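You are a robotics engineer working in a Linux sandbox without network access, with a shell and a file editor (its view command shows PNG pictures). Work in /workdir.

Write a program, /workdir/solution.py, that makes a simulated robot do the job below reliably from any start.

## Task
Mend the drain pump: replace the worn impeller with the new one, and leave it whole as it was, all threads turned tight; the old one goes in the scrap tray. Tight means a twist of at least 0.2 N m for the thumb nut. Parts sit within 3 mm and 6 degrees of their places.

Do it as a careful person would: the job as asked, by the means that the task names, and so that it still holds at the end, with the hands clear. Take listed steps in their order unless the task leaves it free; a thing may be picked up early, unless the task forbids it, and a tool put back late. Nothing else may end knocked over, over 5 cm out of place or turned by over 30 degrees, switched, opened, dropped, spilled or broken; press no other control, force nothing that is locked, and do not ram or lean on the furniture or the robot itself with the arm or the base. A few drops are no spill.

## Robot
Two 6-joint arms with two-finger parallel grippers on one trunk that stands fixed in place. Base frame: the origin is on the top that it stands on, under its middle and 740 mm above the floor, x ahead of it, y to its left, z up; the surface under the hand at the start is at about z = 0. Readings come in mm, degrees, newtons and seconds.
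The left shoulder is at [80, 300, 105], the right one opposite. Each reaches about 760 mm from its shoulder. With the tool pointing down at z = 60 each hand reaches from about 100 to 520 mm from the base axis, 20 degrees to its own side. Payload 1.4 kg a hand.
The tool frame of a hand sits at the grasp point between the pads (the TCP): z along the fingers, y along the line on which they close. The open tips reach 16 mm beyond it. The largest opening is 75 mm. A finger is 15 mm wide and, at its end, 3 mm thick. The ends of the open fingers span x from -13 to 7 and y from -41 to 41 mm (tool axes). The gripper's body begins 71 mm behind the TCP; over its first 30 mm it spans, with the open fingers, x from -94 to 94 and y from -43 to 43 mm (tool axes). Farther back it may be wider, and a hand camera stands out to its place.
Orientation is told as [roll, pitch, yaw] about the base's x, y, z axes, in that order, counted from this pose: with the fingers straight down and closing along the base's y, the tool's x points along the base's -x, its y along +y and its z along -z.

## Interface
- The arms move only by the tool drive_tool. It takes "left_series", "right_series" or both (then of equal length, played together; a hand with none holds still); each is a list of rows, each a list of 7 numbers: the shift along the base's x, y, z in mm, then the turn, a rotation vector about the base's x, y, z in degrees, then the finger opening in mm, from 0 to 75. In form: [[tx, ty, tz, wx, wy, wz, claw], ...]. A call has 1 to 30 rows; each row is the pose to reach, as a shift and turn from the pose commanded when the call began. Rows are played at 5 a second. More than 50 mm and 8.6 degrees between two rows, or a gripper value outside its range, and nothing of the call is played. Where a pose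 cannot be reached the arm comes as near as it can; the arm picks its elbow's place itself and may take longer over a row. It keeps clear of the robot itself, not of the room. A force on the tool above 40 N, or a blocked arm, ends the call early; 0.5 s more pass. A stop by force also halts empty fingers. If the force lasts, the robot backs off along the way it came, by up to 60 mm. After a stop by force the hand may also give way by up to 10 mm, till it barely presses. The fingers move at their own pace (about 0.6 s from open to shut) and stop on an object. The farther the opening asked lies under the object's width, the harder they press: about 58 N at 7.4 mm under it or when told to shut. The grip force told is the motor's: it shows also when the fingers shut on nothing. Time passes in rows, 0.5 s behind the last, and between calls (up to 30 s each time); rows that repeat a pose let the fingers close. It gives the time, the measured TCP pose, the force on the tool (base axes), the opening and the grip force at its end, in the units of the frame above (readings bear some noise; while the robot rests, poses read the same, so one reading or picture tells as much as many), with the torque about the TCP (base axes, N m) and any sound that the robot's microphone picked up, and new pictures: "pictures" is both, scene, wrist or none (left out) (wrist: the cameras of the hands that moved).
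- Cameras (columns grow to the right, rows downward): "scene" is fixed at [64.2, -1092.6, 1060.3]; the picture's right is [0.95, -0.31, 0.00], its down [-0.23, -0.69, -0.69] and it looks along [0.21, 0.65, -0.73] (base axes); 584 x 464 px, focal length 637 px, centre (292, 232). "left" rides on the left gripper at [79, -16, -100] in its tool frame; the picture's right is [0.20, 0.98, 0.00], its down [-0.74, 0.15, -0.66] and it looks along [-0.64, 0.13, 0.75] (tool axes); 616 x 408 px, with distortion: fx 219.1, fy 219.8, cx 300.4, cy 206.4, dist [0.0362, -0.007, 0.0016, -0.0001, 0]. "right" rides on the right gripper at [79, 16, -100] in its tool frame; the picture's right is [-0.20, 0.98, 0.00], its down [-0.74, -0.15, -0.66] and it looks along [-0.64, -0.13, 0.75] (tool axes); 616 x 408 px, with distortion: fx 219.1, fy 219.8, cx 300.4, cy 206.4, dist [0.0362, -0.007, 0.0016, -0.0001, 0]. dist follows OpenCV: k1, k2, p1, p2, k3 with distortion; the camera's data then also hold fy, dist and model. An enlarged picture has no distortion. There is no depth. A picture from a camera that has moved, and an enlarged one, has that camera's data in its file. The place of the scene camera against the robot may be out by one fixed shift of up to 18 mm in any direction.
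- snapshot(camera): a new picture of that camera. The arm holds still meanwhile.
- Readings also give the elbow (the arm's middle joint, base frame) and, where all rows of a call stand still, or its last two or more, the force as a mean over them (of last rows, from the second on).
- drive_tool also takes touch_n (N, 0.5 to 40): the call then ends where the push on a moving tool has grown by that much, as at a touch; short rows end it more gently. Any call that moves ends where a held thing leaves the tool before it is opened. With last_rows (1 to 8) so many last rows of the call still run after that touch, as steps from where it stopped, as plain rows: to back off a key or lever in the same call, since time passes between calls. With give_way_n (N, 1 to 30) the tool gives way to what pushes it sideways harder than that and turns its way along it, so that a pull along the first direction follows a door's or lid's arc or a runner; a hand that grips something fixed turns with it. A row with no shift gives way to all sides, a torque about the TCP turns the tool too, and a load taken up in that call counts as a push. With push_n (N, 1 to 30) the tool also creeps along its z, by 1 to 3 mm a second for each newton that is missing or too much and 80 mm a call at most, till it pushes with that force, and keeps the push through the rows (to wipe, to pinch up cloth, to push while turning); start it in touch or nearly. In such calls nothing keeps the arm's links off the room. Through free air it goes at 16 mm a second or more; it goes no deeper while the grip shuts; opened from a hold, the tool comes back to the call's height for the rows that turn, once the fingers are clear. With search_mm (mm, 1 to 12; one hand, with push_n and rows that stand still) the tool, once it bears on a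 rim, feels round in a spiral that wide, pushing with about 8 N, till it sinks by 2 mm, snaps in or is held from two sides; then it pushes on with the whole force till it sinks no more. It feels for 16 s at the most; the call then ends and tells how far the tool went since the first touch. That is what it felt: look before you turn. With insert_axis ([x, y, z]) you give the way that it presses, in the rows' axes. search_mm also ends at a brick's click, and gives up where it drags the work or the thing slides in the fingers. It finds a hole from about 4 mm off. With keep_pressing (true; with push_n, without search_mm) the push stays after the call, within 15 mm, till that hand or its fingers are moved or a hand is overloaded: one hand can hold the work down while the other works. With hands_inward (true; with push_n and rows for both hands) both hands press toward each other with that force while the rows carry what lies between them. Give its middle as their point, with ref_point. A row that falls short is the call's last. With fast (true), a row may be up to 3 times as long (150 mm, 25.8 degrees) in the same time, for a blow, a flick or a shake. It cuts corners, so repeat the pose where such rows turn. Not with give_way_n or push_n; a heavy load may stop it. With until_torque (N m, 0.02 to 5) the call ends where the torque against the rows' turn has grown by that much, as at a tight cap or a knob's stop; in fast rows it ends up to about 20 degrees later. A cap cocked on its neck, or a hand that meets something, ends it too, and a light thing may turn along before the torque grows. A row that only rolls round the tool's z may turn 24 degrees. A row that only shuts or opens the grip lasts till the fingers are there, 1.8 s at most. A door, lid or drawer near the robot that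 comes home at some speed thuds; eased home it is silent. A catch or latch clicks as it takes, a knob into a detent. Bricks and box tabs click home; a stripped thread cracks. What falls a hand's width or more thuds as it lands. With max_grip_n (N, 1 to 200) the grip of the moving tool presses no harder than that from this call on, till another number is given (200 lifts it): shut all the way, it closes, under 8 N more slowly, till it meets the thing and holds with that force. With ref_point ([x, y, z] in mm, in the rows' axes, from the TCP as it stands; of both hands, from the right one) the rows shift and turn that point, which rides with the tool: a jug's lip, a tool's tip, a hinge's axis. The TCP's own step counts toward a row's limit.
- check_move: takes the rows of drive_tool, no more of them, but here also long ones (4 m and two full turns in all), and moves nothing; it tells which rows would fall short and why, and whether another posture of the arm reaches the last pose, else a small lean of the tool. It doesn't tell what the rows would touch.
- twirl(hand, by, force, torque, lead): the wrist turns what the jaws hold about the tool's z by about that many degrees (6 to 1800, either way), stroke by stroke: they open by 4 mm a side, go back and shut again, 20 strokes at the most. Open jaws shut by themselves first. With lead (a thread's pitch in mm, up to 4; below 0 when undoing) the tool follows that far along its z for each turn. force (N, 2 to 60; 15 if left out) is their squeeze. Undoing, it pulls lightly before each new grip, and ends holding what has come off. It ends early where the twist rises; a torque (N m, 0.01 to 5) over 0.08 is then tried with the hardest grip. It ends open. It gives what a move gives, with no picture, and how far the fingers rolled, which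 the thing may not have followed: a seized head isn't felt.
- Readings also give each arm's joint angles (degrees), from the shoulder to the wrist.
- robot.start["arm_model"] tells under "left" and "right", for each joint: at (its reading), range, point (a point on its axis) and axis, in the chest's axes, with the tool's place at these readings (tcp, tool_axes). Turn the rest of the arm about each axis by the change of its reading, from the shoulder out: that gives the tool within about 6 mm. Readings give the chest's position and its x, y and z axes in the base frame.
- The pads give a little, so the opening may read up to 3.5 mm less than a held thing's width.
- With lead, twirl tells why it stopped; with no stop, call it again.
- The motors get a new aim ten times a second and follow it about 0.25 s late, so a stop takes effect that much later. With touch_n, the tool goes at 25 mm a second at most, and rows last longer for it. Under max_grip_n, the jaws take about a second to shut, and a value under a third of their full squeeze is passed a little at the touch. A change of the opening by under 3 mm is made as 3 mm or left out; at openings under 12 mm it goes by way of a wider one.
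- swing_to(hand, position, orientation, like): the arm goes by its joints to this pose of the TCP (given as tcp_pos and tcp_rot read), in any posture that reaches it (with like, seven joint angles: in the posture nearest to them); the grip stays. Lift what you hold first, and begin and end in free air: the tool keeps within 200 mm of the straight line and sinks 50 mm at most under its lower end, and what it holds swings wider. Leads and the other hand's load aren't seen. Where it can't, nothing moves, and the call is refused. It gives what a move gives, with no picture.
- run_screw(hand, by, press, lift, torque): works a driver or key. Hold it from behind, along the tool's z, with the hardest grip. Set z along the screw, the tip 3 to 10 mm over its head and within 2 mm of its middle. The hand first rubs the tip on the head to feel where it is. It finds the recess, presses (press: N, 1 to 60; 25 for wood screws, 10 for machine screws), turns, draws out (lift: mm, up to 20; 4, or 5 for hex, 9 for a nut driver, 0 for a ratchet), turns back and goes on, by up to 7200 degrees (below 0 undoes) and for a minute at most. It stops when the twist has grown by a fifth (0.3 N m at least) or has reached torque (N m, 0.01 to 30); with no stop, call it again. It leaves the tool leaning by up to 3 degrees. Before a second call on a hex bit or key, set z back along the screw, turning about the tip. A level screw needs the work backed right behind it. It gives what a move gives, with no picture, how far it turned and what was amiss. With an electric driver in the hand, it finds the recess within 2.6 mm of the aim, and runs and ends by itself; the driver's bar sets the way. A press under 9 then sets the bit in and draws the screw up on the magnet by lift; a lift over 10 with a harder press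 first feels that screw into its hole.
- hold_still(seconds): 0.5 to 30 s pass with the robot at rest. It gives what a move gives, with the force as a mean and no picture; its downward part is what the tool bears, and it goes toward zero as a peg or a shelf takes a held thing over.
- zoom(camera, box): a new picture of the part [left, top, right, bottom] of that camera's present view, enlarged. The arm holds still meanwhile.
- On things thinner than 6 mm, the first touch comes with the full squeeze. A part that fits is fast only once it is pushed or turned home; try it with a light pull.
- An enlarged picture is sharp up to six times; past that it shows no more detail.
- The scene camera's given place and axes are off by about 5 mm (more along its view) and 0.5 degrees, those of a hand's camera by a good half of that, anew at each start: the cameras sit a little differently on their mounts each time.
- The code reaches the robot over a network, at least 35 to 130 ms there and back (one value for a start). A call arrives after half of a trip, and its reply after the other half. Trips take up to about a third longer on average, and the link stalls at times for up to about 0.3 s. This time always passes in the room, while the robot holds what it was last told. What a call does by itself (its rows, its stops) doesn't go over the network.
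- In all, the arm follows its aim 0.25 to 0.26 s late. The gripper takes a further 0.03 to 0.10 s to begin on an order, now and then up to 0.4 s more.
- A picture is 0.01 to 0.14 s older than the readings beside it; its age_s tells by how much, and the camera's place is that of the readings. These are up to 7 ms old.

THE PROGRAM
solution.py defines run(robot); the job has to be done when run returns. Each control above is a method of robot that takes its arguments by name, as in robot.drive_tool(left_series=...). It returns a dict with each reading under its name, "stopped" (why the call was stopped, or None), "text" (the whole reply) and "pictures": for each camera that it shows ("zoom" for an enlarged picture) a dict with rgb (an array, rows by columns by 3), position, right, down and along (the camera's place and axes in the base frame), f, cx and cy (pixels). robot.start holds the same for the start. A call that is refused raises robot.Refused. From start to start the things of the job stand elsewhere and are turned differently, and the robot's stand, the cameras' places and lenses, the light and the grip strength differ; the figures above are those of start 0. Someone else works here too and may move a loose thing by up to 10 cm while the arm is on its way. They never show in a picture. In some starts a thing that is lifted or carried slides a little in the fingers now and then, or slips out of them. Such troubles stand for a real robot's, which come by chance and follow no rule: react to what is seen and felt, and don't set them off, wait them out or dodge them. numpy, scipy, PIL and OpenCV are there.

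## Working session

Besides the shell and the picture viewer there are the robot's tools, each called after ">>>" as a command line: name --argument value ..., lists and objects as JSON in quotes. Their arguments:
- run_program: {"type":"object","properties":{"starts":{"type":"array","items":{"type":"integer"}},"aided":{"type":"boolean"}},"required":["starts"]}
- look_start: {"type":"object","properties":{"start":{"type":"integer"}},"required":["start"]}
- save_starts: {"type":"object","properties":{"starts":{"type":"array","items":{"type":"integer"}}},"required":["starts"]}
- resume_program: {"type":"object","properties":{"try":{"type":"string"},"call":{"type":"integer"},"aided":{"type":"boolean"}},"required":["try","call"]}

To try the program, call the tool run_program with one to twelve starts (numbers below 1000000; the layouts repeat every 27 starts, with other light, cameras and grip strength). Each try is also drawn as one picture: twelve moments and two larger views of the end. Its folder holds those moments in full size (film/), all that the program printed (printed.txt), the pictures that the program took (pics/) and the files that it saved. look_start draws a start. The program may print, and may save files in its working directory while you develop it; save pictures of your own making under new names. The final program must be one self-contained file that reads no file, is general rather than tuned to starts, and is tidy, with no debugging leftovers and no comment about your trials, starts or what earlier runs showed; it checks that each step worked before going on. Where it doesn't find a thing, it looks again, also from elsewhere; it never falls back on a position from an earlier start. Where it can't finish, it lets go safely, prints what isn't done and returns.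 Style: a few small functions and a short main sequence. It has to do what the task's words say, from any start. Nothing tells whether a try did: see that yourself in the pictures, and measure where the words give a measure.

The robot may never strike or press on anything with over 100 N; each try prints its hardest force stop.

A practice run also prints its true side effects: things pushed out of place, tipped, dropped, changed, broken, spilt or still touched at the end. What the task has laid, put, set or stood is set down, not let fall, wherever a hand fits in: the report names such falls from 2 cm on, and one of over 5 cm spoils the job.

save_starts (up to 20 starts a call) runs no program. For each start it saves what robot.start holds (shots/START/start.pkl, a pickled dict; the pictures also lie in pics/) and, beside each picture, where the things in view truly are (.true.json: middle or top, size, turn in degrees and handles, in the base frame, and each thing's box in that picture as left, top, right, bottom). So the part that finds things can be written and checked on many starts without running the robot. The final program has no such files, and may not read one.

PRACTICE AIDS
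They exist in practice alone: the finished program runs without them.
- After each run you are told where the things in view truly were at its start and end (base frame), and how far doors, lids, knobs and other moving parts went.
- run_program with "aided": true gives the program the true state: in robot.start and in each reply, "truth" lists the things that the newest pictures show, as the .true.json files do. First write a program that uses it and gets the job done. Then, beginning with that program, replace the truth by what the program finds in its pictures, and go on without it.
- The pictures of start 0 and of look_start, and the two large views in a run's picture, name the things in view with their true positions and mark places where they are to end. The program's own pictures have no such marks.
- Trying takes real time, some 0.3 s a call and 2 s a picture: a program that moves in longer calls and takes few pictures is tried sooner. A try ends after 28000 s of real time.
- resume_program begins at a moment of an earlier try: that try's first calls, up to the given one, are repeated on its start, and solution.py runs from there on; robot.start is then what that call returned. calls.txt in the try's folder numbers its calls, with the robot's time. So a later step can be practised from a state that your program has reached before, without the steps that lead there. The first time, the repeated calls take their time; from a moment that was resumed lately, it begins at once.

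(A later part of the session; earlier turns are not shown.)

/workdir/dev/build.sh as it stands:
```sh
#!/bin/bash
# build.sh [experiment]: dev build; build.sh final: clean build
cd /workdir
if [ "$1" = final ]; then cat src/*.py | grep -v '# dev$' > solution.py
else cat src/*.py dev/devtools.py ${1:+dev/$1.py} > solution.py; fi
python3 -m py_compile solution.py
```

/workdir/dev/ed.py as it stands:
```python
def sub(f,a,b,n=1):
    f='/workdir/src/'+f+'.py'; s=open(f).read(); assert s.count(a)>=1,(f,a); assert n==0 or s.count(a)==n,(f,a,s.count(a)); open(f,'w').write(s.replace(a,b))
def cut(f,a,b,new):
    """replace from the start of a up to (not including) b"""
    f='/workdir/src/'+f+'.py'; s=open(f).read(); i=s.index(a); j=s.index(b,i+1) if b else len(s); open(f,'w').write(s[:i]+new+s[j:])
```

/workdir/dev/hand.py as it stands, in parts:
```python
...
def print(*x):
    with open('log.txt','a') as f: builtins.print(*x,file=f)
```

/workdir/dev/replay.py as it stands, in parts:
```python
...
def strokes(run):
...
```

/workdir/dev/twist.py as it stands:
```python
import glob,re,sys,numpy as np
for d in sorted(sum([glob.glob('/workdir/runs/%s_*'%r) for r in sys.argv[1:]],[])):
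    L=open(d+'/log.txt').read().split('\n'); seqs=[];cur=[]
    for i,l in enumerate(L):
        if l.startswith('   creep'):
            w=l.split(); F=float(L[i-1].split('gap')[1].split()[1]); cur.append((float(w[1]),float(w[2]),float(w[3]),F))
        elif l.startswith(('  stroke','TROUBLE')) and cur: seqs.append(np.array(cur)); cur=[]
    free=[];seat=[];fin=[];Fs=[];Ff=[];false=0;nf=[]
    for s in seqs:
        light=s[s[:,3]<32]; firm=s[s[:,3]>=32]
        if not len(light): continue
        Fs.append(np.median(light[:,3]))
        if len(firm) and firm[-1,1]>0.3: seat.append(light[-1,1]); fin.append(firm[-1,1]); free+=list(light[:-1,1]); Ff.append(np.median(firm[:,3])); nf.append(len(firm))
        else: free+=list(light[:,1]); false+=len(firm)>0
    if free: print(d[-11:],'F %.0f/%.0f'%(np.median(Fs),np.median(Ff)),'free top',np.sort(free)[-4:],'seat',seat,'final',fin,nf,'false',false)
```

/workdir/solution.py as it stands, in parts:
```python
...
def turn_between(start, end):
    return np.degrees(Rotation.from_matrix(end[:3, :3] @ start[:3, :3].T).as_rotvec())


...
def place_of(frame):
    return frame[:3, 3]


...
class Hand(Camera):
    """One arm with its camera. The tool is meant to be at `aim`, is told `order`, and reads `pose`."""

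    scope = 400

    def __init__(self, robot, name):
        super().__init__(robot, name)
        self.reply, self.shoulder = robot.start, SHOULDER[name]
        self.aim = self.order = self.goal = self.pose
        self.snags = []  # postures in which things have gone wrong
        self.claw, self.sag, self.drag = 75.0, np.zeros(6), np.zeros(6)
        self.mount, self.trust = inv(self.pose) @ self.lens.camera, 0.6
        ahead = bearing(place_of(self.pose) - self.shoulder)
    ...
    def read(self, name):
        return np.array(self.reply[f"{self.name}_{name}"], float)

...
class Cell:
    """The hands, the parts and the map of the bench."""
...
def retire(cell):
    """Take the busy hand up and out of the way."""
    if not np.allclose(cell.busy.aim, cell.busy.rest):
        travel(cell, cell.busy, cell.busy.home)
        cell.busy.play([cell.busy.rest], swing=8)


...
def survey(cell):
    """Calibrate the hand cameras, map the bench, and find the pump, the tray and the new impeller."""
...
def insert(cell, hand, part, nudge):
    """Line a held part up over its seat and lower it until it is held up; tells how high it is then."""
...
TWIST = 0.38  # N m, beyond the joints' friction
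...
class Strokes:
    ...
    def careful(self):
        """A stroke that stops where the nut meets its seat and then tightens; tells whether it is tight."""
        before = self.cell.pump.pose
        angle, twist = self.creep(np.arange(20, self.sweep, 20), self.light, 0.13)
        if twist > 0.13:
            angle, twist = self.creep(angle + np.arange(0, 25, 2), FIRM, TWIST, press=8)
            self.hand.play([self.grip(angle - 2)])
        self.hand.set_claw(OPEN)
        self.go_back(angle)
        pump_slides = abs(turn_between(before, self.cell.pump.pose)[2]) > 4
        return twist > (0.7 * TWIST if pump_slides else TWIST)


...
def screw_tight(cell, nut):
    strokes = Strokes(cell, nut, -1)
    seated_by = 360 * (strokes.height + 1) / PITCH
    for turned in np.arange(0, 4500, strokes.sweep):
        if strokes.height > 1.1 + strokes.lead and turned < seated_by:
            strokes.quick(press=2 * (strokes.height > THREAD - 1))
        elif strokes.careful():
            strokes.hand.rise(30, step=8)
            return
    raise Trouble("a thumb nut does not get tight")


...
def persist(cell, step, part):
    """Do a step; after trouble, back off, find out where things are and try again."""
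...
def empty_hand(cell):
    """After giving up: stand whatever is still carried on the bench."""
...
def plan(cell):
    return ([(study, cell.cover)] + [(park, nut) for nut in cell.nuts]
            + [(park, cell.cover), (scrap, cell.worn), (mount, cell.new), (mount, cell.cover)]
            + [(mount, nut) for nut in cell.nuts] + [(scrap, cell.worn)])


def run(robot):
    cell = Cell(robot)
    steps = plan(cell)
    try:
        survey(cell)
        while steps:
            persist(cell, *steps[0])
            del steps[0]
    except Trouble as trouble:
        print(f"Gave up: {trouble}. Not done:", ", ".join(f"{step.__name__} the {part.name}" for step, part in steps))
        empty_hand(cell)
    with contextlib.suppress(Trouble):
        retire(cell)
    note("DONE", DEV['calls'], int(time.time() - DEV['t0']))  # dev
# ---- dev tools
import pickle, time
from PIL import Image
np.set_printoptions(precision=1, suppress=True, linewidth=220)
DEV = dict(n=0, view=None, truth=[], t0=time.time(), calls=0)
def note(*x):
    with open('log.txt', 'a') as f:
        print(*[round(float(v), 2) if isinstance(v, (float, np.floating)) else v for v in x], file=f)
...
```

>>> run_program --starts '[169,172,173,79,175,176,177,178,179,180,181,182]' --aided true

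```text
start 169: the program ran to its end; ended at 1186 s after 833 calls; force stops 0; side effects: none; picture: runs/043_start169/film.png
truly, at the start (base frame, mm): drain pump motor middle [379.0, -368.0, 51.0], turned -144.0 degrees; new impeller middle [382.0, -564.0, 12.0], turned -25.0 degrees; pump cover middle [377.0, -365.0, 96.0], turned -144.0 degrees; thumb nut middle [412.0, -413.0, 99.0], turned -144.0 degrees; thumb nut middle [402.0, -317.0, 99.0], turned -144.0 degrees; thumb nut middle [324.0, -374.0, 99.0], turned -144.0 degrees; pump scrap top [285.0, -120.0, 4.0], turned -104.0 degrees; coiled drain hose middle [460.0, 210.0, 39.0], turned -90.0 degrees; tool case middle [470.0, -830.0, 58.0], turned -2.0 degrees; scrap tray middle [285.0, -120.0, 14.0], turned -104.0 degrees
truly, at the end (base frame, mm): drain pump motor middle [372.0, -371.0, 51.0], turned -144.0 degrees; new impeller middle [372.0, -371.0, 82.0], turned -24.0 degrees; pump cover middle [369.0, -367.0, 96.0], turned -144.0 degrees; thumb nut middle [404.0, -416.0, 99.0], turned -166.0 degrees; thumb nut middle [394.0, -320.0, 99.0], turned 172.0 degrees; thumb nut middle [316.0, -377.0, 99.0], turned -117.0 degrees; worn impeller middle [282.0, -119.0, 16.0], turned -104.0 degrees; pump scrap top [285.0, -120.0, 4.0], turned -104.0 degrees; coiled drain hose middle [460.0, 210.0, 39.0], turned -90.0 degrees

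start 172: the program ran to its end; ended at 1168 s after 792 calls; force stops 0; side effects: none; picture: runs/043_start172/film.png
truly, at the start (base frame, mm): drain pump motor middle [302.0, 135.0, 51.0], turned 21.0 degrees; new impeller middle [458.0, 190.0, 12.0], turned 178.0 degrees; pump cover middle [304.0, 132.0, 96.0], turned 21.0 degrees; thumb nut middle [282.0, 187.0, 99.0], turned 21.0 degrees; thumb nut middle [267.0, 91.0, 99.0], turned 21.0 degrees; thumb nut middle [358.0, 127.0, 99.0], turned 21.0 degrees; pump scrap top [224.0, -88.0, 4.0], turned -29.0 degrees; leaflet middle [379.0, 359.0, 133.0], turned -2.0 degrees; scrap tray middle [224.0, -88.0, 14.0], turned -29.0 degrees
truly, at the end (base frame, mm): drain pump motor middle [300.0, 143.0, 51.0], turned 16.0 degrees; pump cover middle [301.0, 140.0, 96.0], turned 16.0 degrees; thumb nut middle [284.0, 196.0, 99.0], turned -45.0 degrees; thumb nut middle [261.0, 102.0, 99.0], turned 46.0 degrees; thumb nut middle [354.0, 129.0, 99.0], turned 142.0 degrees; worn impeller middle [226.0, -87.0, 16.0], turned -59.0 degrees; pump scrap top [224.0, -88.0, 4.0], turned -29.0 degrees; leaflet middle [379.0, 359.0, 133.0], turned -2.0 degrees; scrap tray middle [224.0, -88.0, 14.0], turned -29.0 degrees

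start 173: the program ran to its end; ended at 1100 s after 769 calls; force stops 0; side effects: none; picture: runs/043_start173/film.png
truly, at the start (base frame, mm): drain pump motor middle [389.0, -287.0, 51.0], turned -89.0 degrees; new impeller middle [415.0, -478.0, 12.0], turned -22.0 degrees; pump cover middle [385.0, -287.0, 96.0], turned -89.0 degrees; thumb nut middle [445.0, -286.0, 99.0], turned -89.0 degrees; thumb nut middle [360.0, -239.0, 99.0], turned -89.0 degrees; thumb nut middle [361.0, -336.0, 99.0], turned -89.0 degrees; worn impeller middle [389.0, -287.0, 82.0], turned -89.0 degrees; pump scrap top [365.0, -61.0, 4.0], turned -81.0 degrees; coiled drain hose middle [460.0, 210.0, 39.0], turned -90.0 degrees; scrap tray middle [365.0, -61.0, 14.0], turned -81.0 degrees; leaflet middle [708.0, -359.0, 133.0], turned -94.0 degrees
truly, at the end (base frame, mm): drain pump motor middle [381.0, -285.0, 51.0], turned -93.0 degrees; new impeller middle [381.0, -285.0, 82.0], turned 27.0 degrees; pump cover middle [378.0, -284.0, 96.0], turned -93.0 degrees; thumb nut middle [437.0, -288.0, 99.0], turned -30.0 degrees; thumb nut middle [356.0, -235.0, 99.0], turned -172.0 degrees; thumb nut middle [351.0, -332.0, 99.0], turned -84.0 degrees; worn impeller middle [369.0, -60.0, 16.0], turned -48.0 degrees; pump scrap top [365.0, -61.0, 4.0], turned -81.0 degrees; coiled drain hose middle [460.0, 210.0, 39.0], turned -90.0 degrees; scrap tray middle [365.0, -61.0, 14.0], turned -81.0 degrees

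start 79: the program ran to its end; ended at 1218 s after 826 calls; force stops 0; side effects: none; picture: runs/043_start79/film.png
truly, at the start (base frame, mm): drain pump motor middle [386.0, -293.0, 51.0], turned -60.0 degrees; new impeller middle [188.0, -411.0, 12.0], turned -53.0 degrees; pump cover middle [383.0, -295.0, 96.0], turned -60.0 degrees; thumb nut middle [435.0, -265.0, 99.0], turned -60.0 degrees; thumb nut middle [338.0, -265.0, 99.0], turned -60.0 degrees; thumb nut middle [386.0, -349.0, 99.0], turned -60.0 degrees; pump scrap top [361.0, -79.0, 4.0], turned -109.0 degrees; coiled drain hose middle [360.0, 210.0, 39.0], turned -90.0 degrees; tool case middle [370.0, -830.0, 58.0], turned -2.0 degrees; scrap tray middle [361.0, -79.0, 14.0], turned -109.0 degrees
truly, at the end (base frame, mm): drain pump motor middle [382.0, -291.0, 51.0], turned -66.0 degrees; new impeller middle [382.0, -291.0, 82.0], turned 55.0 degrees; pump cover middle [378.0, -293.0, 96.0], turned -66.0 degrees; thumb nut middle [433.0, -268.0, 99.0], turned -154.0 degrees; thumb nut middle [336.0, -258.0, 99.0], turned -142.0 degrees; thumb nut middle [376.0, -346.0, 99.0], turned 44.0 degrees; worn impeller middle [366.0, -79.0, 16.0], turned -49.0 degrees; pump scrap top [361.0, -79.0, 4.0], turned -109.0 degrees; coiled drain hose middle [360.0, 210.0, 39.0], turned -90.0 degrees

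start 175: the program ran to its end; ended at 1127 s after 757 calls; force stops 0; side effects: none; picture: runs/043_start175/film.png
truly, at the start (base frame, mm): drain pump motor middle [202.0, 23.0, 51.0], turned -162.0 degrees; new impeller middle [167.0, -186.0, 12.0], turned 140.0 degrees; pump cover middle [201.0, 26.0, 96.0], turned -162.0 degrees; thumb nut middle [220.0, -30.0, 99.0], turned -162.0 degrees; thumb nut middle [239.0, 65.0, 99.0], turned -162.0 degrees; thumb nut middle [147.0, 34.0, 99.0], turned -162.0 degrees; pump scrap top [425.0, 126.0, 4.0], turned -120.0 degrees; leaflet middle [425.0, -332.0, 133.0], turned -126.0 degrees; scrap tray middle [425.0, 126.0, 14.0], turned -120.0 degrees; coiled drain hose middle [686.0, 247.0, 39.0], turned -135.0 degrees; tool case middle [-42.0, -495.0, 58.0], turned -47.0 degrees
truly, at the end (base frame, mm): drain pump motor middle [197.0, 33.0, 51.0], turned -164.0 degrees; pump cover middle [196.0, 36.0, 96.0], turned -163.0 degrees; thumb nut middle [213.0, -21.0, 99.0], turned -150.0 degrees; thumb nut middle [235.0, 74.0, 99.0], turned -85.0 degrees; thumb nut middle [142.0, 46.0, 99.0], turned -102.0 degrees; worn impeller middle [425.0, 125.0, 16.0], turned -120.0 degrees; pump scrap top [425.0, 126.0, 4.0], turned -120.0 degrees; leaflet middle [425.0, -332.0, 133.0], turned -126.0 degrees; scrap tray middle [425.0, 126.0, 14.0], turned -120.0 degrees

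start 176: the program ran to its end; ended at 1184 s after 783 calls; force stops 0; side effects: none; picture: runs/043_start176/film.png
truly, at the start (base frame, mm): drain pump motor middle [368.0, -318.0, 51.0], turned -118.0 degrees; new impeller middle [419.0, -577.0, 12.0], turned 163.0 degrees; pump cover middle [365.0, -317.0, 96.0], turned -118.0 degrees; thumb nut middle [418.0, -344.0, 99.0], turned -118.0 degrees; thumb nut middle [366.0, -262.0, 99.0], turned -118.0 degrees; thumb nut middle [321.0, -348.0, 99.0], turned -118.0 degrees; pump scrap top [307.0, -112.0, 4.0], turned -121.0 degrees; coiled drain hose middle [460.0, 210.0, 39.0], turned -90.0 degrees; tool case middle [470.0, -830.0, 58.0], turned -2.0 degrees; scrap tray middle [307.0, -112.0, 14.0], turned -121.0 degrees
truly, at the end (base frame, mm): drain pump motor middle [360.0, -311.0, 51.0], turned -120.0 degrees; new impeller middle [360.0, -311.0, 82.0], turned 180.0 degrees; pump cover middle [356.0, -309.0, 96.0], turned -120.0 degrees; thumb nut middle [408.0, -339.0, 99.0], turned -156.0 degrees; thumb nut middle [360.0, -255.0, 99.0], turned -28.0 degrees; thumb nut middle [311.0, -339.0, 99.0], turned -58.0 degrees; worn impeller middle [305.0, -111.0, 16.0], turned -62.0 degrees; pump scrap top [307.0, -112.0, 4.0], turned -121.0 degrees; coiled drain hose middle [460.0, 210.0, 39.0], turned -90.0 degrees

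start 177: the program ran to its end; ended at 1267 s after 905 calls; force stops 0; side effects: none; picture: runs/043_start177/film.png
truly, at the start (base frame, mm): drain pump motor middle [211.0, -102.0, 51.0], turned -82.0 degrees; new impeller middle [243.0, -465.0, 12.0], turned -163.0 degrees; pump cover middle [207.0, -102.0, 96.0], turned -82.0 degrees; thumb nut middle [266.0, -94.0, 99.0], turned -82.0 degrees; thumb nut middle [177.0, -57.0, 99.0], turned -82.0 degrees; thumb nut middle [189.0, -153.0, 99.0], turned -82.0 degrees; pump scrap top [387.0, -217.0, 4.0], turned -20.0 degrees; coiled drain hose middle [360.0, 310.0, 39.0], turned -90.0 degrees; scrap tray middle [387.0, -217.0, 14.0], turned -20.0 degrees; leaflet middle [600.0, -229.0, 133.0], turned -86.0 degrees; tool case middle [370.0, -730.0, 58.0], turned -2.0 degrees
truly, at the end (base frame, mm): drain pump motor middle [204.0, -108.0, 51.0], turned -83.0 degrees; new impeller middle [204.0, -108.0, 82.0], turned 37.0 degrees; pump cover middle [200.0, -109.0, 96.0], turned -83.0 degrees; thumb nut middle [259.0, -101.0, 99.0], turned -51.0 degrees; thumb nut middle [170.0, -64.0, 99.0], turned 165.0 degrees; thumb nut middle [182.0, -160.0, 99.0], turned -137.0 degrees; worn impeller middle [387.0, -219.0, 16.0], turned -51.0 degrees; pump scrap top [387.0, -217.0, 4.0], turned -20.0 degrees; coiled drain hose middle [360.0, 310.0, 39.0], turned -90.0 degrees; scrap tray middle [387.0, -217.0, 14.0], turned -20.0 degrees; leaflet middle [600.0, -229.0, 133.0], turned -86.0 degrees

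start 178: the program ran to its end; ended at 1121 s after 715 calls; force stops 0; side effects: none; picture: runs/043_start178/film.png
truly, at the start (base frame, mm): drain pump motor middle [234.0, -61.0, 51.0], turned 17.0 degrees; new impeller middle [458.0, 137.0, 12.0], turned 107.0 degrees; pump cover middle [235.0, -64.0, 96.0], turned 17.0 degrees; thumb nut middle [218.0, -7.0, 99.0], turned 17.0 degrees; thumb nut middle [196.0, -102.0, 99.0], turned 17.0 degrees; thumb nut middle [289.0, -74.0, 99.0], turned 17.0 degrees; pump scrap top [302.0, 163.0, 4.0], turned 19.0 degrees; leaflet middle [382.0, 382.0, 133.0], turned 2.0 degrees; scrap tray middle [302.0, 163.0, 14.0], turned 19.0 degrees
truly, at the end (base frame, mm): drain pump motor middle [234.0, -62.0, 51.0], turned 17.0 degrees; new impeller middle [234.0, -62.0, 82.0], turned 77.0 degrees; pump cover middle [234.0, -66.0, 96.0], turned 17.0 degrees; thumb nut middle [217.0, -9.0, 99.0], turned 67.0 degrees; thumb nut middle [196.0, -104.0, 99.0], turned -62.0 degrees; thumb nut middle [289.0, -75.0, 99.0], turned -39.0 degrees; worn impeller middle [303.0, 166.0, 16.0], turned 20.0 degrees; pump scrap top [302.0, 163.0, 4.0], turned 19.0 degrees; leaflet middle [382.0, 382.0, 133.0], turned 2.0 degrees; scrap tray middle [302.0, 163.0, 14.0], turned 19.0 degrees

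start 179: the program ran to its end; ended at 1191 s after 820 calls; force stops 0; side effects: none; picture: runs/043_start179/film.png
truly, at the start (base frame, mm): drain pump motor middle [329.0, -281.0, 51.0], turned -96.0 degrees; new impeller middle [310.0, -444.0, 12.0], turned -39.0 degrees; pump cover middle [326.0, -281.0, 96.0], turned -96.0 degrees; thumb nut middle [385.0, -287.0, 99.0], turned -96.0 degrees; thumb nut middle [307.0, -230.0, 99.0], turned -96.0 degrees; thumb nut middle [296.0, -326.0, 99.0], turned -96.0 degrees; pump scrap top [397.0, -58.0, 4.0], turned -94.0 degrees; coiled drain hose middle [460.0, 210.0, 39.0], turned -90.0 degrees; scrap tray middle [397.0, -58.0, 14.0], turned -94.0 degrees; leaflet middle [622.0, -405.0, 133.0], turned -102.0 degrees
truly, at the end (base frame, mm): drain pump motor middle [326.0, -281.0, 51.0], turned -95.0 degrees; pump cover middle [323.0, -280.0, 96.0], turned -95.0 degrees; thumb nut middle [382.0, -286.0, 99.0], turned -40.0 degrees; thumb nut middle [303.0, -230.0, 99.0], turned 6.0 degrees; thumb nut middle [294.0, -327.0, 99.0], turned 61.0 degrees; worn impeller middle [403.0, -60.0, 16.0], turned -62.0 degrees; pump scrap top [400.0, -57.0, 4.0], turned -92.0 degrees; coiled drain hose middle [460.0, 210.0, 39.0], turned -90.0 degrees; scrap tray middle [400.0, -57.0, 14.0], turned -92.0 degrees

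start 180: the program ran to its end; ended at 1163 s after 734 calls; force stops 0; side effects: none; picture: runs/043_start180/film.png
truly, at the start (base frame, mm): drain pump motor middle [238.0, -155.0, 51.0], turned -87.0 degrees; new impeller middle [360.0, -432.0, 12.0], turned 119.0 degrees; pump cover middle [234.0, -155.0, 96.0], turned -87.0 degrees; thumb nut middle [293.0, -152.0, 99.0], turned -87.0 degrees; thumb nut middle [207.0, -108.0, 99.0], turned -87.0 degrees; thumb nut middle [212.0, -205.0, 99.0], turned -87.0 degrees; worn impeller middle [238.0, -155.0, 82.0], turned -87.0 degrees; pump scrap top [441.0, -242.0, 4.0], turned 107.0 degrees; coiled drain hose middle [410.0, 310.0, 39.0], turned -90.0 degrees; scrap tray middle [441.0, -242.0, 14.0], turned 107.0 degrees; leaflet middle [672.0, -241.0, 133.0], turned -90.0 degrees; tool case middle [420.0, -730.0, 58.0], turned -2.0 degrees
truly, at the end (base frame, mm): drain pump motor middle [241.0, -156.0, 51.0], turned -84.0 degrees; new impeller middle [241.0, -156.0, 82.0], turned -144.0 degrees; pump cover middle [237.0, -155.0, 96.0], turned -85.0 degrees; thumb nut middle [297.0, -150.0, 99.0], turned 170.0 degrees; thumb nut middle [208.0, -110.0, 99.0], turned -27.0 degrees; thumb nut middle [218.0, -207.0, 99.0], turned -31.0 degrees; worn impeller middle [439.0, -243.0, 16.0], turned -103.0 degrees; pump scrap top [441.0, -242.0, 4.0], turned 107.0 degrees; coiled drain hose middle [410.0, 310.0, 39.0], turned -90.0 degrees; scrap tray middle [441.0, -242.0, 14.0], turned 107.0 degrees

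start 181: the program ran to its end; ended at 1199 s after 763 calls; force stops 0; side effects: none; picture: runs/043_start181/film.png
truly, at the start (base frame, mm): drain pump motor middle [345.0, -144.0, 51.0], turned -149.0 degrees; new impeller middle [300.0, 79.0, 12.0], turned 113.0 degrees; pump cover middle [343.0, -141.0, 96.0], turned -149.0 degrees; thumb nut middle [374.0, -192.0, 99.0], turned -149.0 degrees; thumb nut middle [372.0, -95.0, 99.0], turned -149.0 degrees; thumb nut middle [289.0, -145.0, 99.0], turned -149.0 degrees; worn impeller middle [345.0, -144.0, 82.0], turned -149.0 degrees; pump scrap top [567.0, 34.0, 4.0], turned 97.0 degrees; leaflet middle [352.0, -363.0, 133.0], turned -179.0 degrees; scrap tray middle [567.0, 34.0, 14.0], turned 97.0 degrees
truly, at the end (base frame, mm): drain pump motor middle [339.0, -149.0, 51.0], turned -150.0 degrees; new impeller middle [339.0, -149.0, 82.0], turned 89.0 degrees; pump cover middle [337.0, -146.0, 96.0], turned -150.0 degrees; thumb nut middle [367.0, -197.0, 99.0], turned -159.0 degrees; thumb nut middle [367.0, -100.0, 99.0], turned -107.0 degrees; thumb nut middle [283.0, -149.0, 99.0], turned 124.0 degrees; worn impeller middle [576.0, 32.0, 16.0], turned -114.0 degrees; pump scrap top [567.0, 34.0, 4.0], turned 97.0 degrees; leaflet middle [352.0, -363.0, 133.0], turned -179.0 degrees

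start 182: the program ran to its end; ended at 1190 s after 808 calls; force stops 0; side effects: none; picture: runs/043_start182/film.png
truly, at the start (base frame, mm): drain pump motor middle [316.0, -333.0, 51.0], turned -137.0 degrees; new impeller middle [333.0, -496.0, 12.0], turned 73.0 degrees; pump cover middle [314.0, -330.0, 96.0], turned -137.0 degrees; thumb nut middle [354.0, -374.0, 99.0], turned -137.0 degrees; thumb nut middle [333.0, -279.0, 99.0], turned -137.0 degrees; thumb nut middle [262.0, -345.0, 99.0], turned -137.0 degrees; worn impeller middle [316.0, -333.0, 82.0], turned -137.0 degrees; pump scrap top [341.0, -94.0, 4.0], turned -59.0 degrees; coiled drain hose middle [460.0, 210.0, 39.0], turned -90.0 degrees; scrap tray middle [341.0, -94.0, 14.0], turned -59.0 degrees; leaflet middle [670.0, -339.0, 133.0], turned -79.0 degrees
truly, at the end (base frame, mm): drain pump motor middle [313.0, -332.0, 51.0], turned -136.0 degrees; pump cover middle [310.0, -329.0, 96.0], turned -136.0 degrees; thumb nut middle [352.0, -372.0, 99.0], turned -174.0 degrees; thumb nut middle [328.0, -278.0, 99.0], turned 111.0 degrees; thumb nut middle [258.0, -346.0, 99.0], turned 39.0 degrees; worn impeller middle [342.0, -92.0, 16.0], turned -89.0 degrees; pump scrap top [341.0, -94.0, 4.0], turned -59.0 degrees; coiled drain hose middle [460.0, 210.0, 39.0], turned -90.0 degrees; scrap tray middle [341.0, -94.0, 14.0], turned -59.0 degrees
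```

```bash
cd /workdir; for d in runs/043_*; do echo "== $d $(cat $d/printed.txt | head -2)"; grep -E '^(STEP|TROUBLE|  !!| tumble| close-up)' $d/log.txt | awk '/^STEP/{s=$0;next}{print s" -> "$0}' | cut -c1-200 | head -14; done; python3 dev/twist.py 043 | tail -45
```

```text
== runs/043_start169 
STEP study cover call 38 106 -> TROUBLE the pump is not where it should be
STEP mount new impeller call 336 865 -> TROUBLE the new impeller is not where it should be
STEP mount thumb nut call 573 1274 -> TROUBLE the thumb nut is not where it should be
== runs/043_start172 
STEP scrap worn impeller call 273 742 -> TROUBLE the scrap tray is not where it should be
STEP mount thumb nut call 656 1526 -> TROUBLE the thumb nut is not where it should be
== runs/043_start173 
== runs/043_start175 
== runs/043_start176 
== runs/043_start177 
STEP park thumb nut call 42 92 ->   !! 88 150.7 r 7 [359.7 -92.6  40.4] lag [-0.8 -4.5  4.1] F [ 0.1 -1.1  0.2] T [ 3 -3 -1] gap 9.6 0.0  stopped in row 5 (right hand): the held thing left the tool; t
STEP park thumb nut call 42 92 -> TROUBLE the right arm stopped (stopped in row 5 (right hand): the held thing left the tool; the commanded pose is now the measured one)
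STEP mount thumb nut call 362 855 ->  tumble 364.0 right 93.22 93.22 [27.2 32.  88.  59.9 90.  47.8] [362.8 -77.6  13.7]
STEP mount thumb nut call 362 855 ->  tumble 122.02 right 87.85 15.85 [ 24.6  18.1 109.5  42.9 124.9 -73.7] [328.3 -37.    0.9]
STEP mount thumb nut call 362 855 -> TROUBLE the thumb nut is not where it should be
STEP mount thumb nut call 401 905 ->  tumble 108.79 right 89.28 89.28 [ 40.7  29.9  91.   59.1  90.  -56.9] [367.2 -77.6  12.8]
STEP mount thumb nut call 401 905 ->  tumble 104.16 right 87.95 87.95 [ 39.8  29.9  90.1  60.   90.  -39.9] [ 402.6 -425.    12.5]
STEP mount thumb nut call 401 905 ->  tumble 34.56 right 87.31 15.31 [-25.6   1.2 132.5  13.  104.5 -20.8] [ 326.7 -532.1    0.8]
== runs/043_start178 
STEP mount thumb nut call 571 1382 -> TROUBLE the thumb nut is not where it should be
== runs/043_start179 
STEP park thumb nut call 111 397 ->   !! 156 303.0 r 14 [ 270.5 -174.6  167.5] lag [ 37.9 -42.4  95.3] F [1.7 0.7 1.4] T [-1  4 -7] gap 10.0 0.0  heard: thud | stopped in row 7 (right hand): the held 
STEP park thumb nut call 111 397 -> TROUBLE the right arm stopped (stopped in row 7 (right hand): the held thing left the tool; the commanded pose is now the measured one)
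STEP mount thumb nut call 536 1251 ->  tumble 37.68 left 92.37 20.37 [-52.4   8.7 124.5  21.6  63.4  43.5] [226.6 -22.8   1.2]
== runs/043_start180 
== runs/043_start181 
== runs/043_start182 
STEP scrap worn impeller call 264 721 -> TROUBLE the scrap tray is not where it should be
== runs/043_start79 
STEP mount thumb nut call 679 1584 -> TROUBLE the thumb nut is not where it should be
43_start169 F 21/52 free top [0.08 0.12 0.12 0.13] seat [np.float64(0.19), np.float64(0.22), np.float64(0.21)] final [np.float64(0.4), np.float64(0.4), np.float64(0.4)] [2, 4, 3] false 0
43_start172 F 22/55 free top [0.05 0.05 0.06 0.07] seat [np.float64(0.27), np.float64(0.22), np.float64(0.29)] final [np.float64(0.39), np.float64(0.43), np.float64(0.42)] [2, 5, 5] false 0
43_start173 F 18/59 free top [0.05 0.06 0.07 0.07] seat [np.float64(0.19), np.float64(0.21), np.float64(0.17)] final [np.float64(0.44), np.float64(0.4), np.float64(0.41)] [6, 7, 6] false 0
43_start175 F 21/52 free top [0.04 0.05 0.08 0.1 ] seat [np.float64(0.17), np.float64(0.26), np.float64(0.15)] final [np.float64(0.4), np.float64(0.39), np.float64(0.4)] [7, 3, 9] false 0
43_start176 F 21/52 free top [0.07 0.07 0.08 0.1 ] seat [np.float64(0.2), np.float64(0.18), np.float64(0.22)] final [np.float64(0.43), np.float64(0.42), np.float64(0.44)] [4, 8, 3] false 0
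43_start177 F 23/56 free top [0.08 0.1  0.1  0.1 ] seat [np.float64(0.24), np.float64(0.16), np.float64(0.14)] final [np.float64(0.42), np.float64(0.39), np.float64(0.44)] [5, 5, 10] false 0
43_start178 F 21/49 free top [0.06 0.07 0.08 0.09] seat [np.float64(0.18), np.float64(0.21), np.float64(0.26)] final [np.float64(0.45), np.float64(0.49), np.float64(0.41)] [9, 3, 5] false 0
43_start179 F 22/54 free top [0.06 0.08 0.12 0.13] seat [np.float64(0.21), np.float64(0.14), np.float64(0.18)] final [np.float64(0.4), np.float64(0.4), np.float64(0.45)] [2, 6, 3] false 0
43_start180 F 23/57 free top [0.06 0.08 0.09 0.13] seat [np.float64(0.23), np.float64(0.21), np.float64(0.21)] final [np.float64(0.41), np.float64(0.39), np.float64(0.44)] [7, 3, 3] false 0
43_start181 F 25/51 free top [0.06 0.06 0.08 0.12] seat [np.float64(0.22), np.float64(0.14), np.float64(0.26)] final [np.float64(0.39), np.float64(0.47), np.float64(0.41)] [3, 10, 5] false 0
43_start182 F 20/53 free top [0.07 0.07 0.08 0.1 ] seat [np.float64(0.18), np.float64(0.18), np.float64(0.15), np.float64(0.14)] final [np.float64(0.44), np.float64(0.52), np.float64(0.38), np.float64(0.43)] [5, 5, 13, 3] false 0
043_start79 F 21/57 free top [0.05 0.06 0.07 0.07] seat [np.float64(0.25), np.float64(0.19), np.float64(0.17), np.float64(0.17)] final [np.float64(0.39), np.float64(0.5), np.float64(0.34), np.float64(0.39)] [6, 7, 13, 3] false 0
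```

View /workdir/runs/043_start179/film.png

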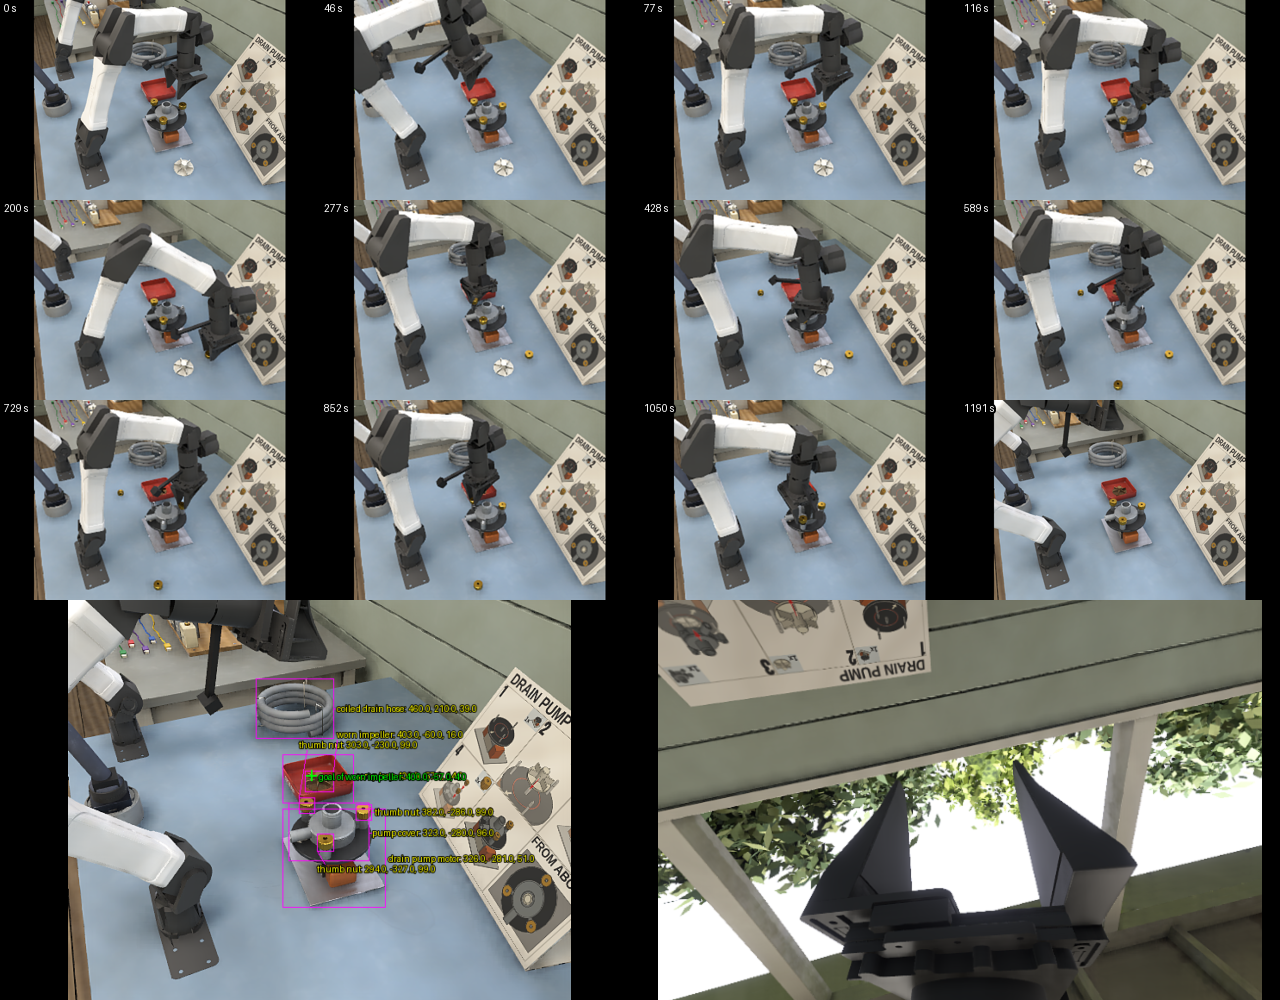

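```bash
cd /workdir && cp -r src /tmp/src_043 && dev/build.sh final && wc -l solution.py && awk 'length>120{print FILENAME": "FNR": "length}' solution.py; python3 - <<'EOF'
import ast,re,collections
s=open('/workdir/solution.py').read(); t=ast.parse(s)
words=collections.Counter(re.findall(r'[A-Za-z_]\w*',s))
names=set()
for n in ast.walk(t):
    if isinstance(n,(ast.FunctionDef,ast.ClassDef)): names.add(n.name)
    if isinstance(n,ast.Name) and isinstance(n.ctx,ast.Store): names.add(n.id)
    if isinstance(n,ast.Attribute) and isinstance(n.ctx,ast.Store): names.add(n.attr)
    if isinstance(n,ast.alias): names.add(n.asname or n.name)
    if isinstance(n,ast.arg): names.add(n.arg)
print('used once:',[n for n in names if words[n]<2])
# locals never read
for f in ast.walk(t):
    if isinstance(f,ast.FunctionDef):
        st={n.id for n in ast.walk(f) if isinstance(n,ast.Name) and isinstance(n.ctx,ast.Store)}|{a.arg for a in f.args.args}
        ld={n.id for n in ast.walk(f) if isinstance(n,ast.Name) and isinstance(n.ctx,ast.Load)}
        if st-ld-{'_','self'}: print(f.name,st-ld-{'_','self'})
print(sorted([(f.end_lineno-f.lineno+1,f.name) for f in ast.walk(t) if isinstance(f,ast.FunctionDef)])[-12:])
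import builtins
top={n.name for n in t.body if isinstance(n,(ast.FunctionDef,ast.ClassDef))}
print('undefined:',{n.id for n in ast.walk(t) if isinstance(n,ast.Name)}-names-set(dir(builtins)))
EOF
grep -n '#' solution.py | grep -v -- '-----' | cut -c1-150
```

```text
1401 solution.py
solution.py: 674: 122
used once: []
search {'score'}
[(14, 'search'), (15, 'best_fit'), (16, 'persist'), (16, 'put_down'), (16, 'put_on_pump'), (16, 'send'), (16, 'survey'), (17, 'joint_angles'), (17, 'visible_edges'), (18, 'travel'), (20, 'tumble'), (32, 'fit')]
undefined: {'trouble', 'refusal'}
26:GRIP = np.array([-2.0, 0.0, 9.0])      # where the pads hold a part, in the tool frame
29:WRIST = np.array([-44.0, 0.0, -166.3])  # where the last two axes meet, in the tool frame
30:# The elbow is kept bent, since the hand sways on a straight arm.
171:# Lightness (logarithm), yellowness and redness, counted from those of the bench.
387:    faint = abs(steps[:, 0]) < 0.2  # light and shade decide which side of such an edge is darker
389:    coloured = norm(steps[:, 1:], axis=1) > 0.3  # glare may make the dark side of such an edge the lighter one
550:    for sight_line in np.outer((1, 1.1, 0.9), place - eye):  # a tilted camera misjudges how far off the bench is
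563:STICTION = np.array([0.26, 0.45, 0.5, 0.44, 0.46, 0.38])  # degrees that a joint trails its command
572:    scope = 3000  # how far off it tells well where things are on the bench
605:        self.snags = []  # postures in which things have gone wrong
718:GOOD, SURE = 0.55, 0.65  # quality of a fit that confirms a part, and of one that finds it anew
719:NEAR, FAR = 4, 18  # mm that a part may be off after a small move and after a long one
720:AWKWARD = 250  # effort beyond which the program rather looks again than tries a grip
721:ROBOT_GROUND = (abs(CELLS) < (115, 430, 1)).all(-1)  # holds only the robot's posts and their flat feet
780:            guesses.append(part.pose)  # it may lean on something
782:                                  slack, favour=0.15 * (part in self.nuts))  # from above, both ends look alike
919:NUDGES = (0, 0), (1.4, 0), (-1.4, 0), (0, 1.4), (0, -1.4)  # mm; tried in turn on a part that does not go home
1119:        nudges += yawed(30, 15, -15)  # the corners of the shaft may point elsewhere
1132:PITCH, THREAD = 1.0, 6.0  # mm a turn; height over the seat at which a nut leaves its thread
1133:OPEN, LIGHT, FIRM = 38.0, 22.5, 10.0  # finger openings asked for at a nut
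1134:PINCH, PAD_RATE = 23.0, 7.8  # N of the light grip, which slips on a seated nut; N per mm of the opening
1135:TWIST = 0.38  # N m, beyond the joints' friction
```

```bash
cd /workdir && ls runs/043_start179 | grep -v '^fit\|^cell' ; sed -n '700,712p' runs/043_start179/calls.txt | cut -c1-260; sed -n 670,676p solution.py; cat dev/twist.py
```

```text
calls.txt
film
film.png
log.txt
pics
printed.txt
solution.py
700 1012.3 s drive_tool
701 1013.1 s drive_tool
702 1013.9 s drive_tool
703 1014.6 s drive_tool
704 1015.4 s drive_tool
705 1016.1 s drive_tool
706 1016.2 s zoom
707 1017.5 s zoom
708 1018.4 s drive_tool
709 1019.3 s drive_tool
710 1020.7 s drive_tool
711 1020.8 s zoom
712 1025.2 s drive_tool
    def play(self, targets, claws=None, step=35.0, swing=6.0):
        """Drive through poses, in straight rows of at most `step` mm and `swing` degrees."""
        rows, last, self.goal = [], self.aim, targets[-1]
        for target, claw in zip(targets, np.broadcast_to(self.claw if claws is None else claws, len(targets))):
            count = 1 + int(max(norm(place_of(target) - place_of(last)) / step, norm(turn_between(last, target)) / swing))
            rows += [(self.head_for(between(last, target, (i + 1) / count)), claw) for i in range(count)]
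            last = target
import glob,re,sys,numpy as np
for d in sorted(sum([glob.glob('/workdir/runs/%s_*'%r) for r in sys.argv[1:]],[])):
    L=open(d+'/log.txt').read().split('\n'); seqs=[];cur=[]
    for i,l in enumerate(L):
        if l.startswith('   creep'):
            w=l.split(); F=float(L[i-1].split('gap')[1].split()[1]); cur.append((float(w[1]),float(w[2]),float(w[3]),F))
        elif l.startswith(('  stroke','TROUBLE')) and cur: seqs.append(np.array(cur)); cur=[]
    free=[];seat=[];fin=[];Fs=[];Ff=[];false=0;nf=[]
    for s in seqs:
        light=s[s[:,3]<32]; firm=s[s[:,3]>=32]
        if not len(light): continue
        Fs.append(np.median(light[:,3]))
        if len(firm) and firm[-1,1]>0.3: seat.append(light[-1,1]); fin.append(firm[-1,1]); free+=list(light[:-1,1]); Ff.append(np.median(firm[:,3])); nf.append(len(firm))
        else: free+=list(light[:,1]); false+=len(firm)>0
    if free: print(d[-11:],'F %.0f/%.0f'%(np.median(Fs),np.median(Ff)),'free top',np.sort(free)[-4:],'seat',seat,'final',fin,nf,'false',false)
```

```bash
cd /workdir && python3 --version && python3 - <<'EOF'
import sys; sys.path.insert(0,'dev')
from ed import *
sub('40_hand','''            count = 1 + int(max(norm(place_of(target) - place_of(last)) / step, norm(turn_between(last, target)) / swing))
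''','''            shift, turned = norm(place_of(target) - place_of(last)), norm(turn_between(last, target))
            count = 1 + int(max(shift / step, turned / swing))
''')
sub('40_hand','''    """One arm with its camera. The tool is meant to be at `aim`, is told `order`, and reads `pose`."""''',
'''    """One arm with its camera.

    The tool is bound for `goal`, is meant to be at `aim` now, is told `order`, and reads `pose`.
    """''')
sub('10_geometry','GRIP = np.array([-2.0, 0.0, 9.0])      # where','GRIP = np.array([-2.0, 0.0, 9.0])  # where')
sub('70_nuts','''        """A stroke that stops where the nut meets its seat and then tightens; tells whether it is tight."""''',
'''        """A stroke that stops where the nut meets its seat and then tightens; gives the twist once it is tight."""''')
sub('70_nuts','''        return twist > (0.7 * TWIST if pump_slides else TWIST)''','''        return twist if twist > (0.7 * TWIST if pump_slides else TWIST) else None''')
sub('70_nuts','''        elif strokes.careful():
''','''        elif twist := strokes.careful():
            print(f"A thumb nut is tight, at {twist:.2f} N m.")
''')
cut('80_main','def run(robot):',None,'''def run(robot):
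    cell = Cell(robot)
    steps = plan(cell)
    with contextlib.suppress(Trouble):  # what the survey misses is looked for before the first step
        survey(cell)
    try:
        while steps:
            persist(cell, *steps[0])
            del steps[0]
        print("The pump is mended.")
    except Trouble as trouble:
        print(f"Gave up: {trouble}. Not done:", ", ".join(f"{step.__name__} the {part.name}" for step, part in steps))
        empty_hand(cell)
    with contextlib.suppress(Trouble):
        retire(cell)
    note("DONE", DEV['calls'], int(time.time() - DEV['t0']))  # dev
''')
EOF
dev/build.sh final && awk 'length>120{print FNR": "length}' solution.py; grep -n 'DEV\|note(\|trace(\|mark(\|truth\|open(' solution.py; tail -22 solution.py; sed -n '/^def survey/,/^# ---/p' solution.py
```

```text
Python 3.13.15

def plan(cell):
    return ([(study, cell.cover)] + [(park, nut) for nut in cell.nuts]
            + [(park, cell.cover), (scrap, cell.worn), (mount, cell.new), (mount, cell.cover)]
            + [(mount, nut) for nut in cell.nuts] + [(scrap, cell.worn)])


def run(robot):
    cell = Cell(robot)
    steps = plan(cell)
    with contextlib.suppress(Trouble):  # what the survey misses is looked for before the first step
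        survey(cell)
    try:
        while steps:
            persist(cell, *steps[0])
            del steps[0]
        print("The pump is mended.")
    except Trouble as trouble:
        print(f"Gave up: {trouble}. Not done:", ", ".join(f"{step.__name__} the {part.name}" for step, part in steps))
        empty_hand(cell)
    with contextlib.suppress(Trouble):
        retire(cell)
def survey(cell):
    """Calibrate the hand cameras, map the bench, and find the pump, the tray and the new impeller."""
    for hand in cell.hands:
        hand.rise(40)
        hand.play([hand.home])
        hand.sync()
    for camera in viewpoints(cell, (38,)):
        if camera in cell.hands:
            camera.calibrate()
        view = camera.overview()
        area = distances(place_of(view.camera)) < camera.scope
        cell.bare |= view.bare_cells() & area
        for part in cell.parts:
            if part.lost:
                cell.spot(camera, view, part, area)
        cell.update_map()


# ---------------------------------------------------------------- taking, setting down and fitting
```

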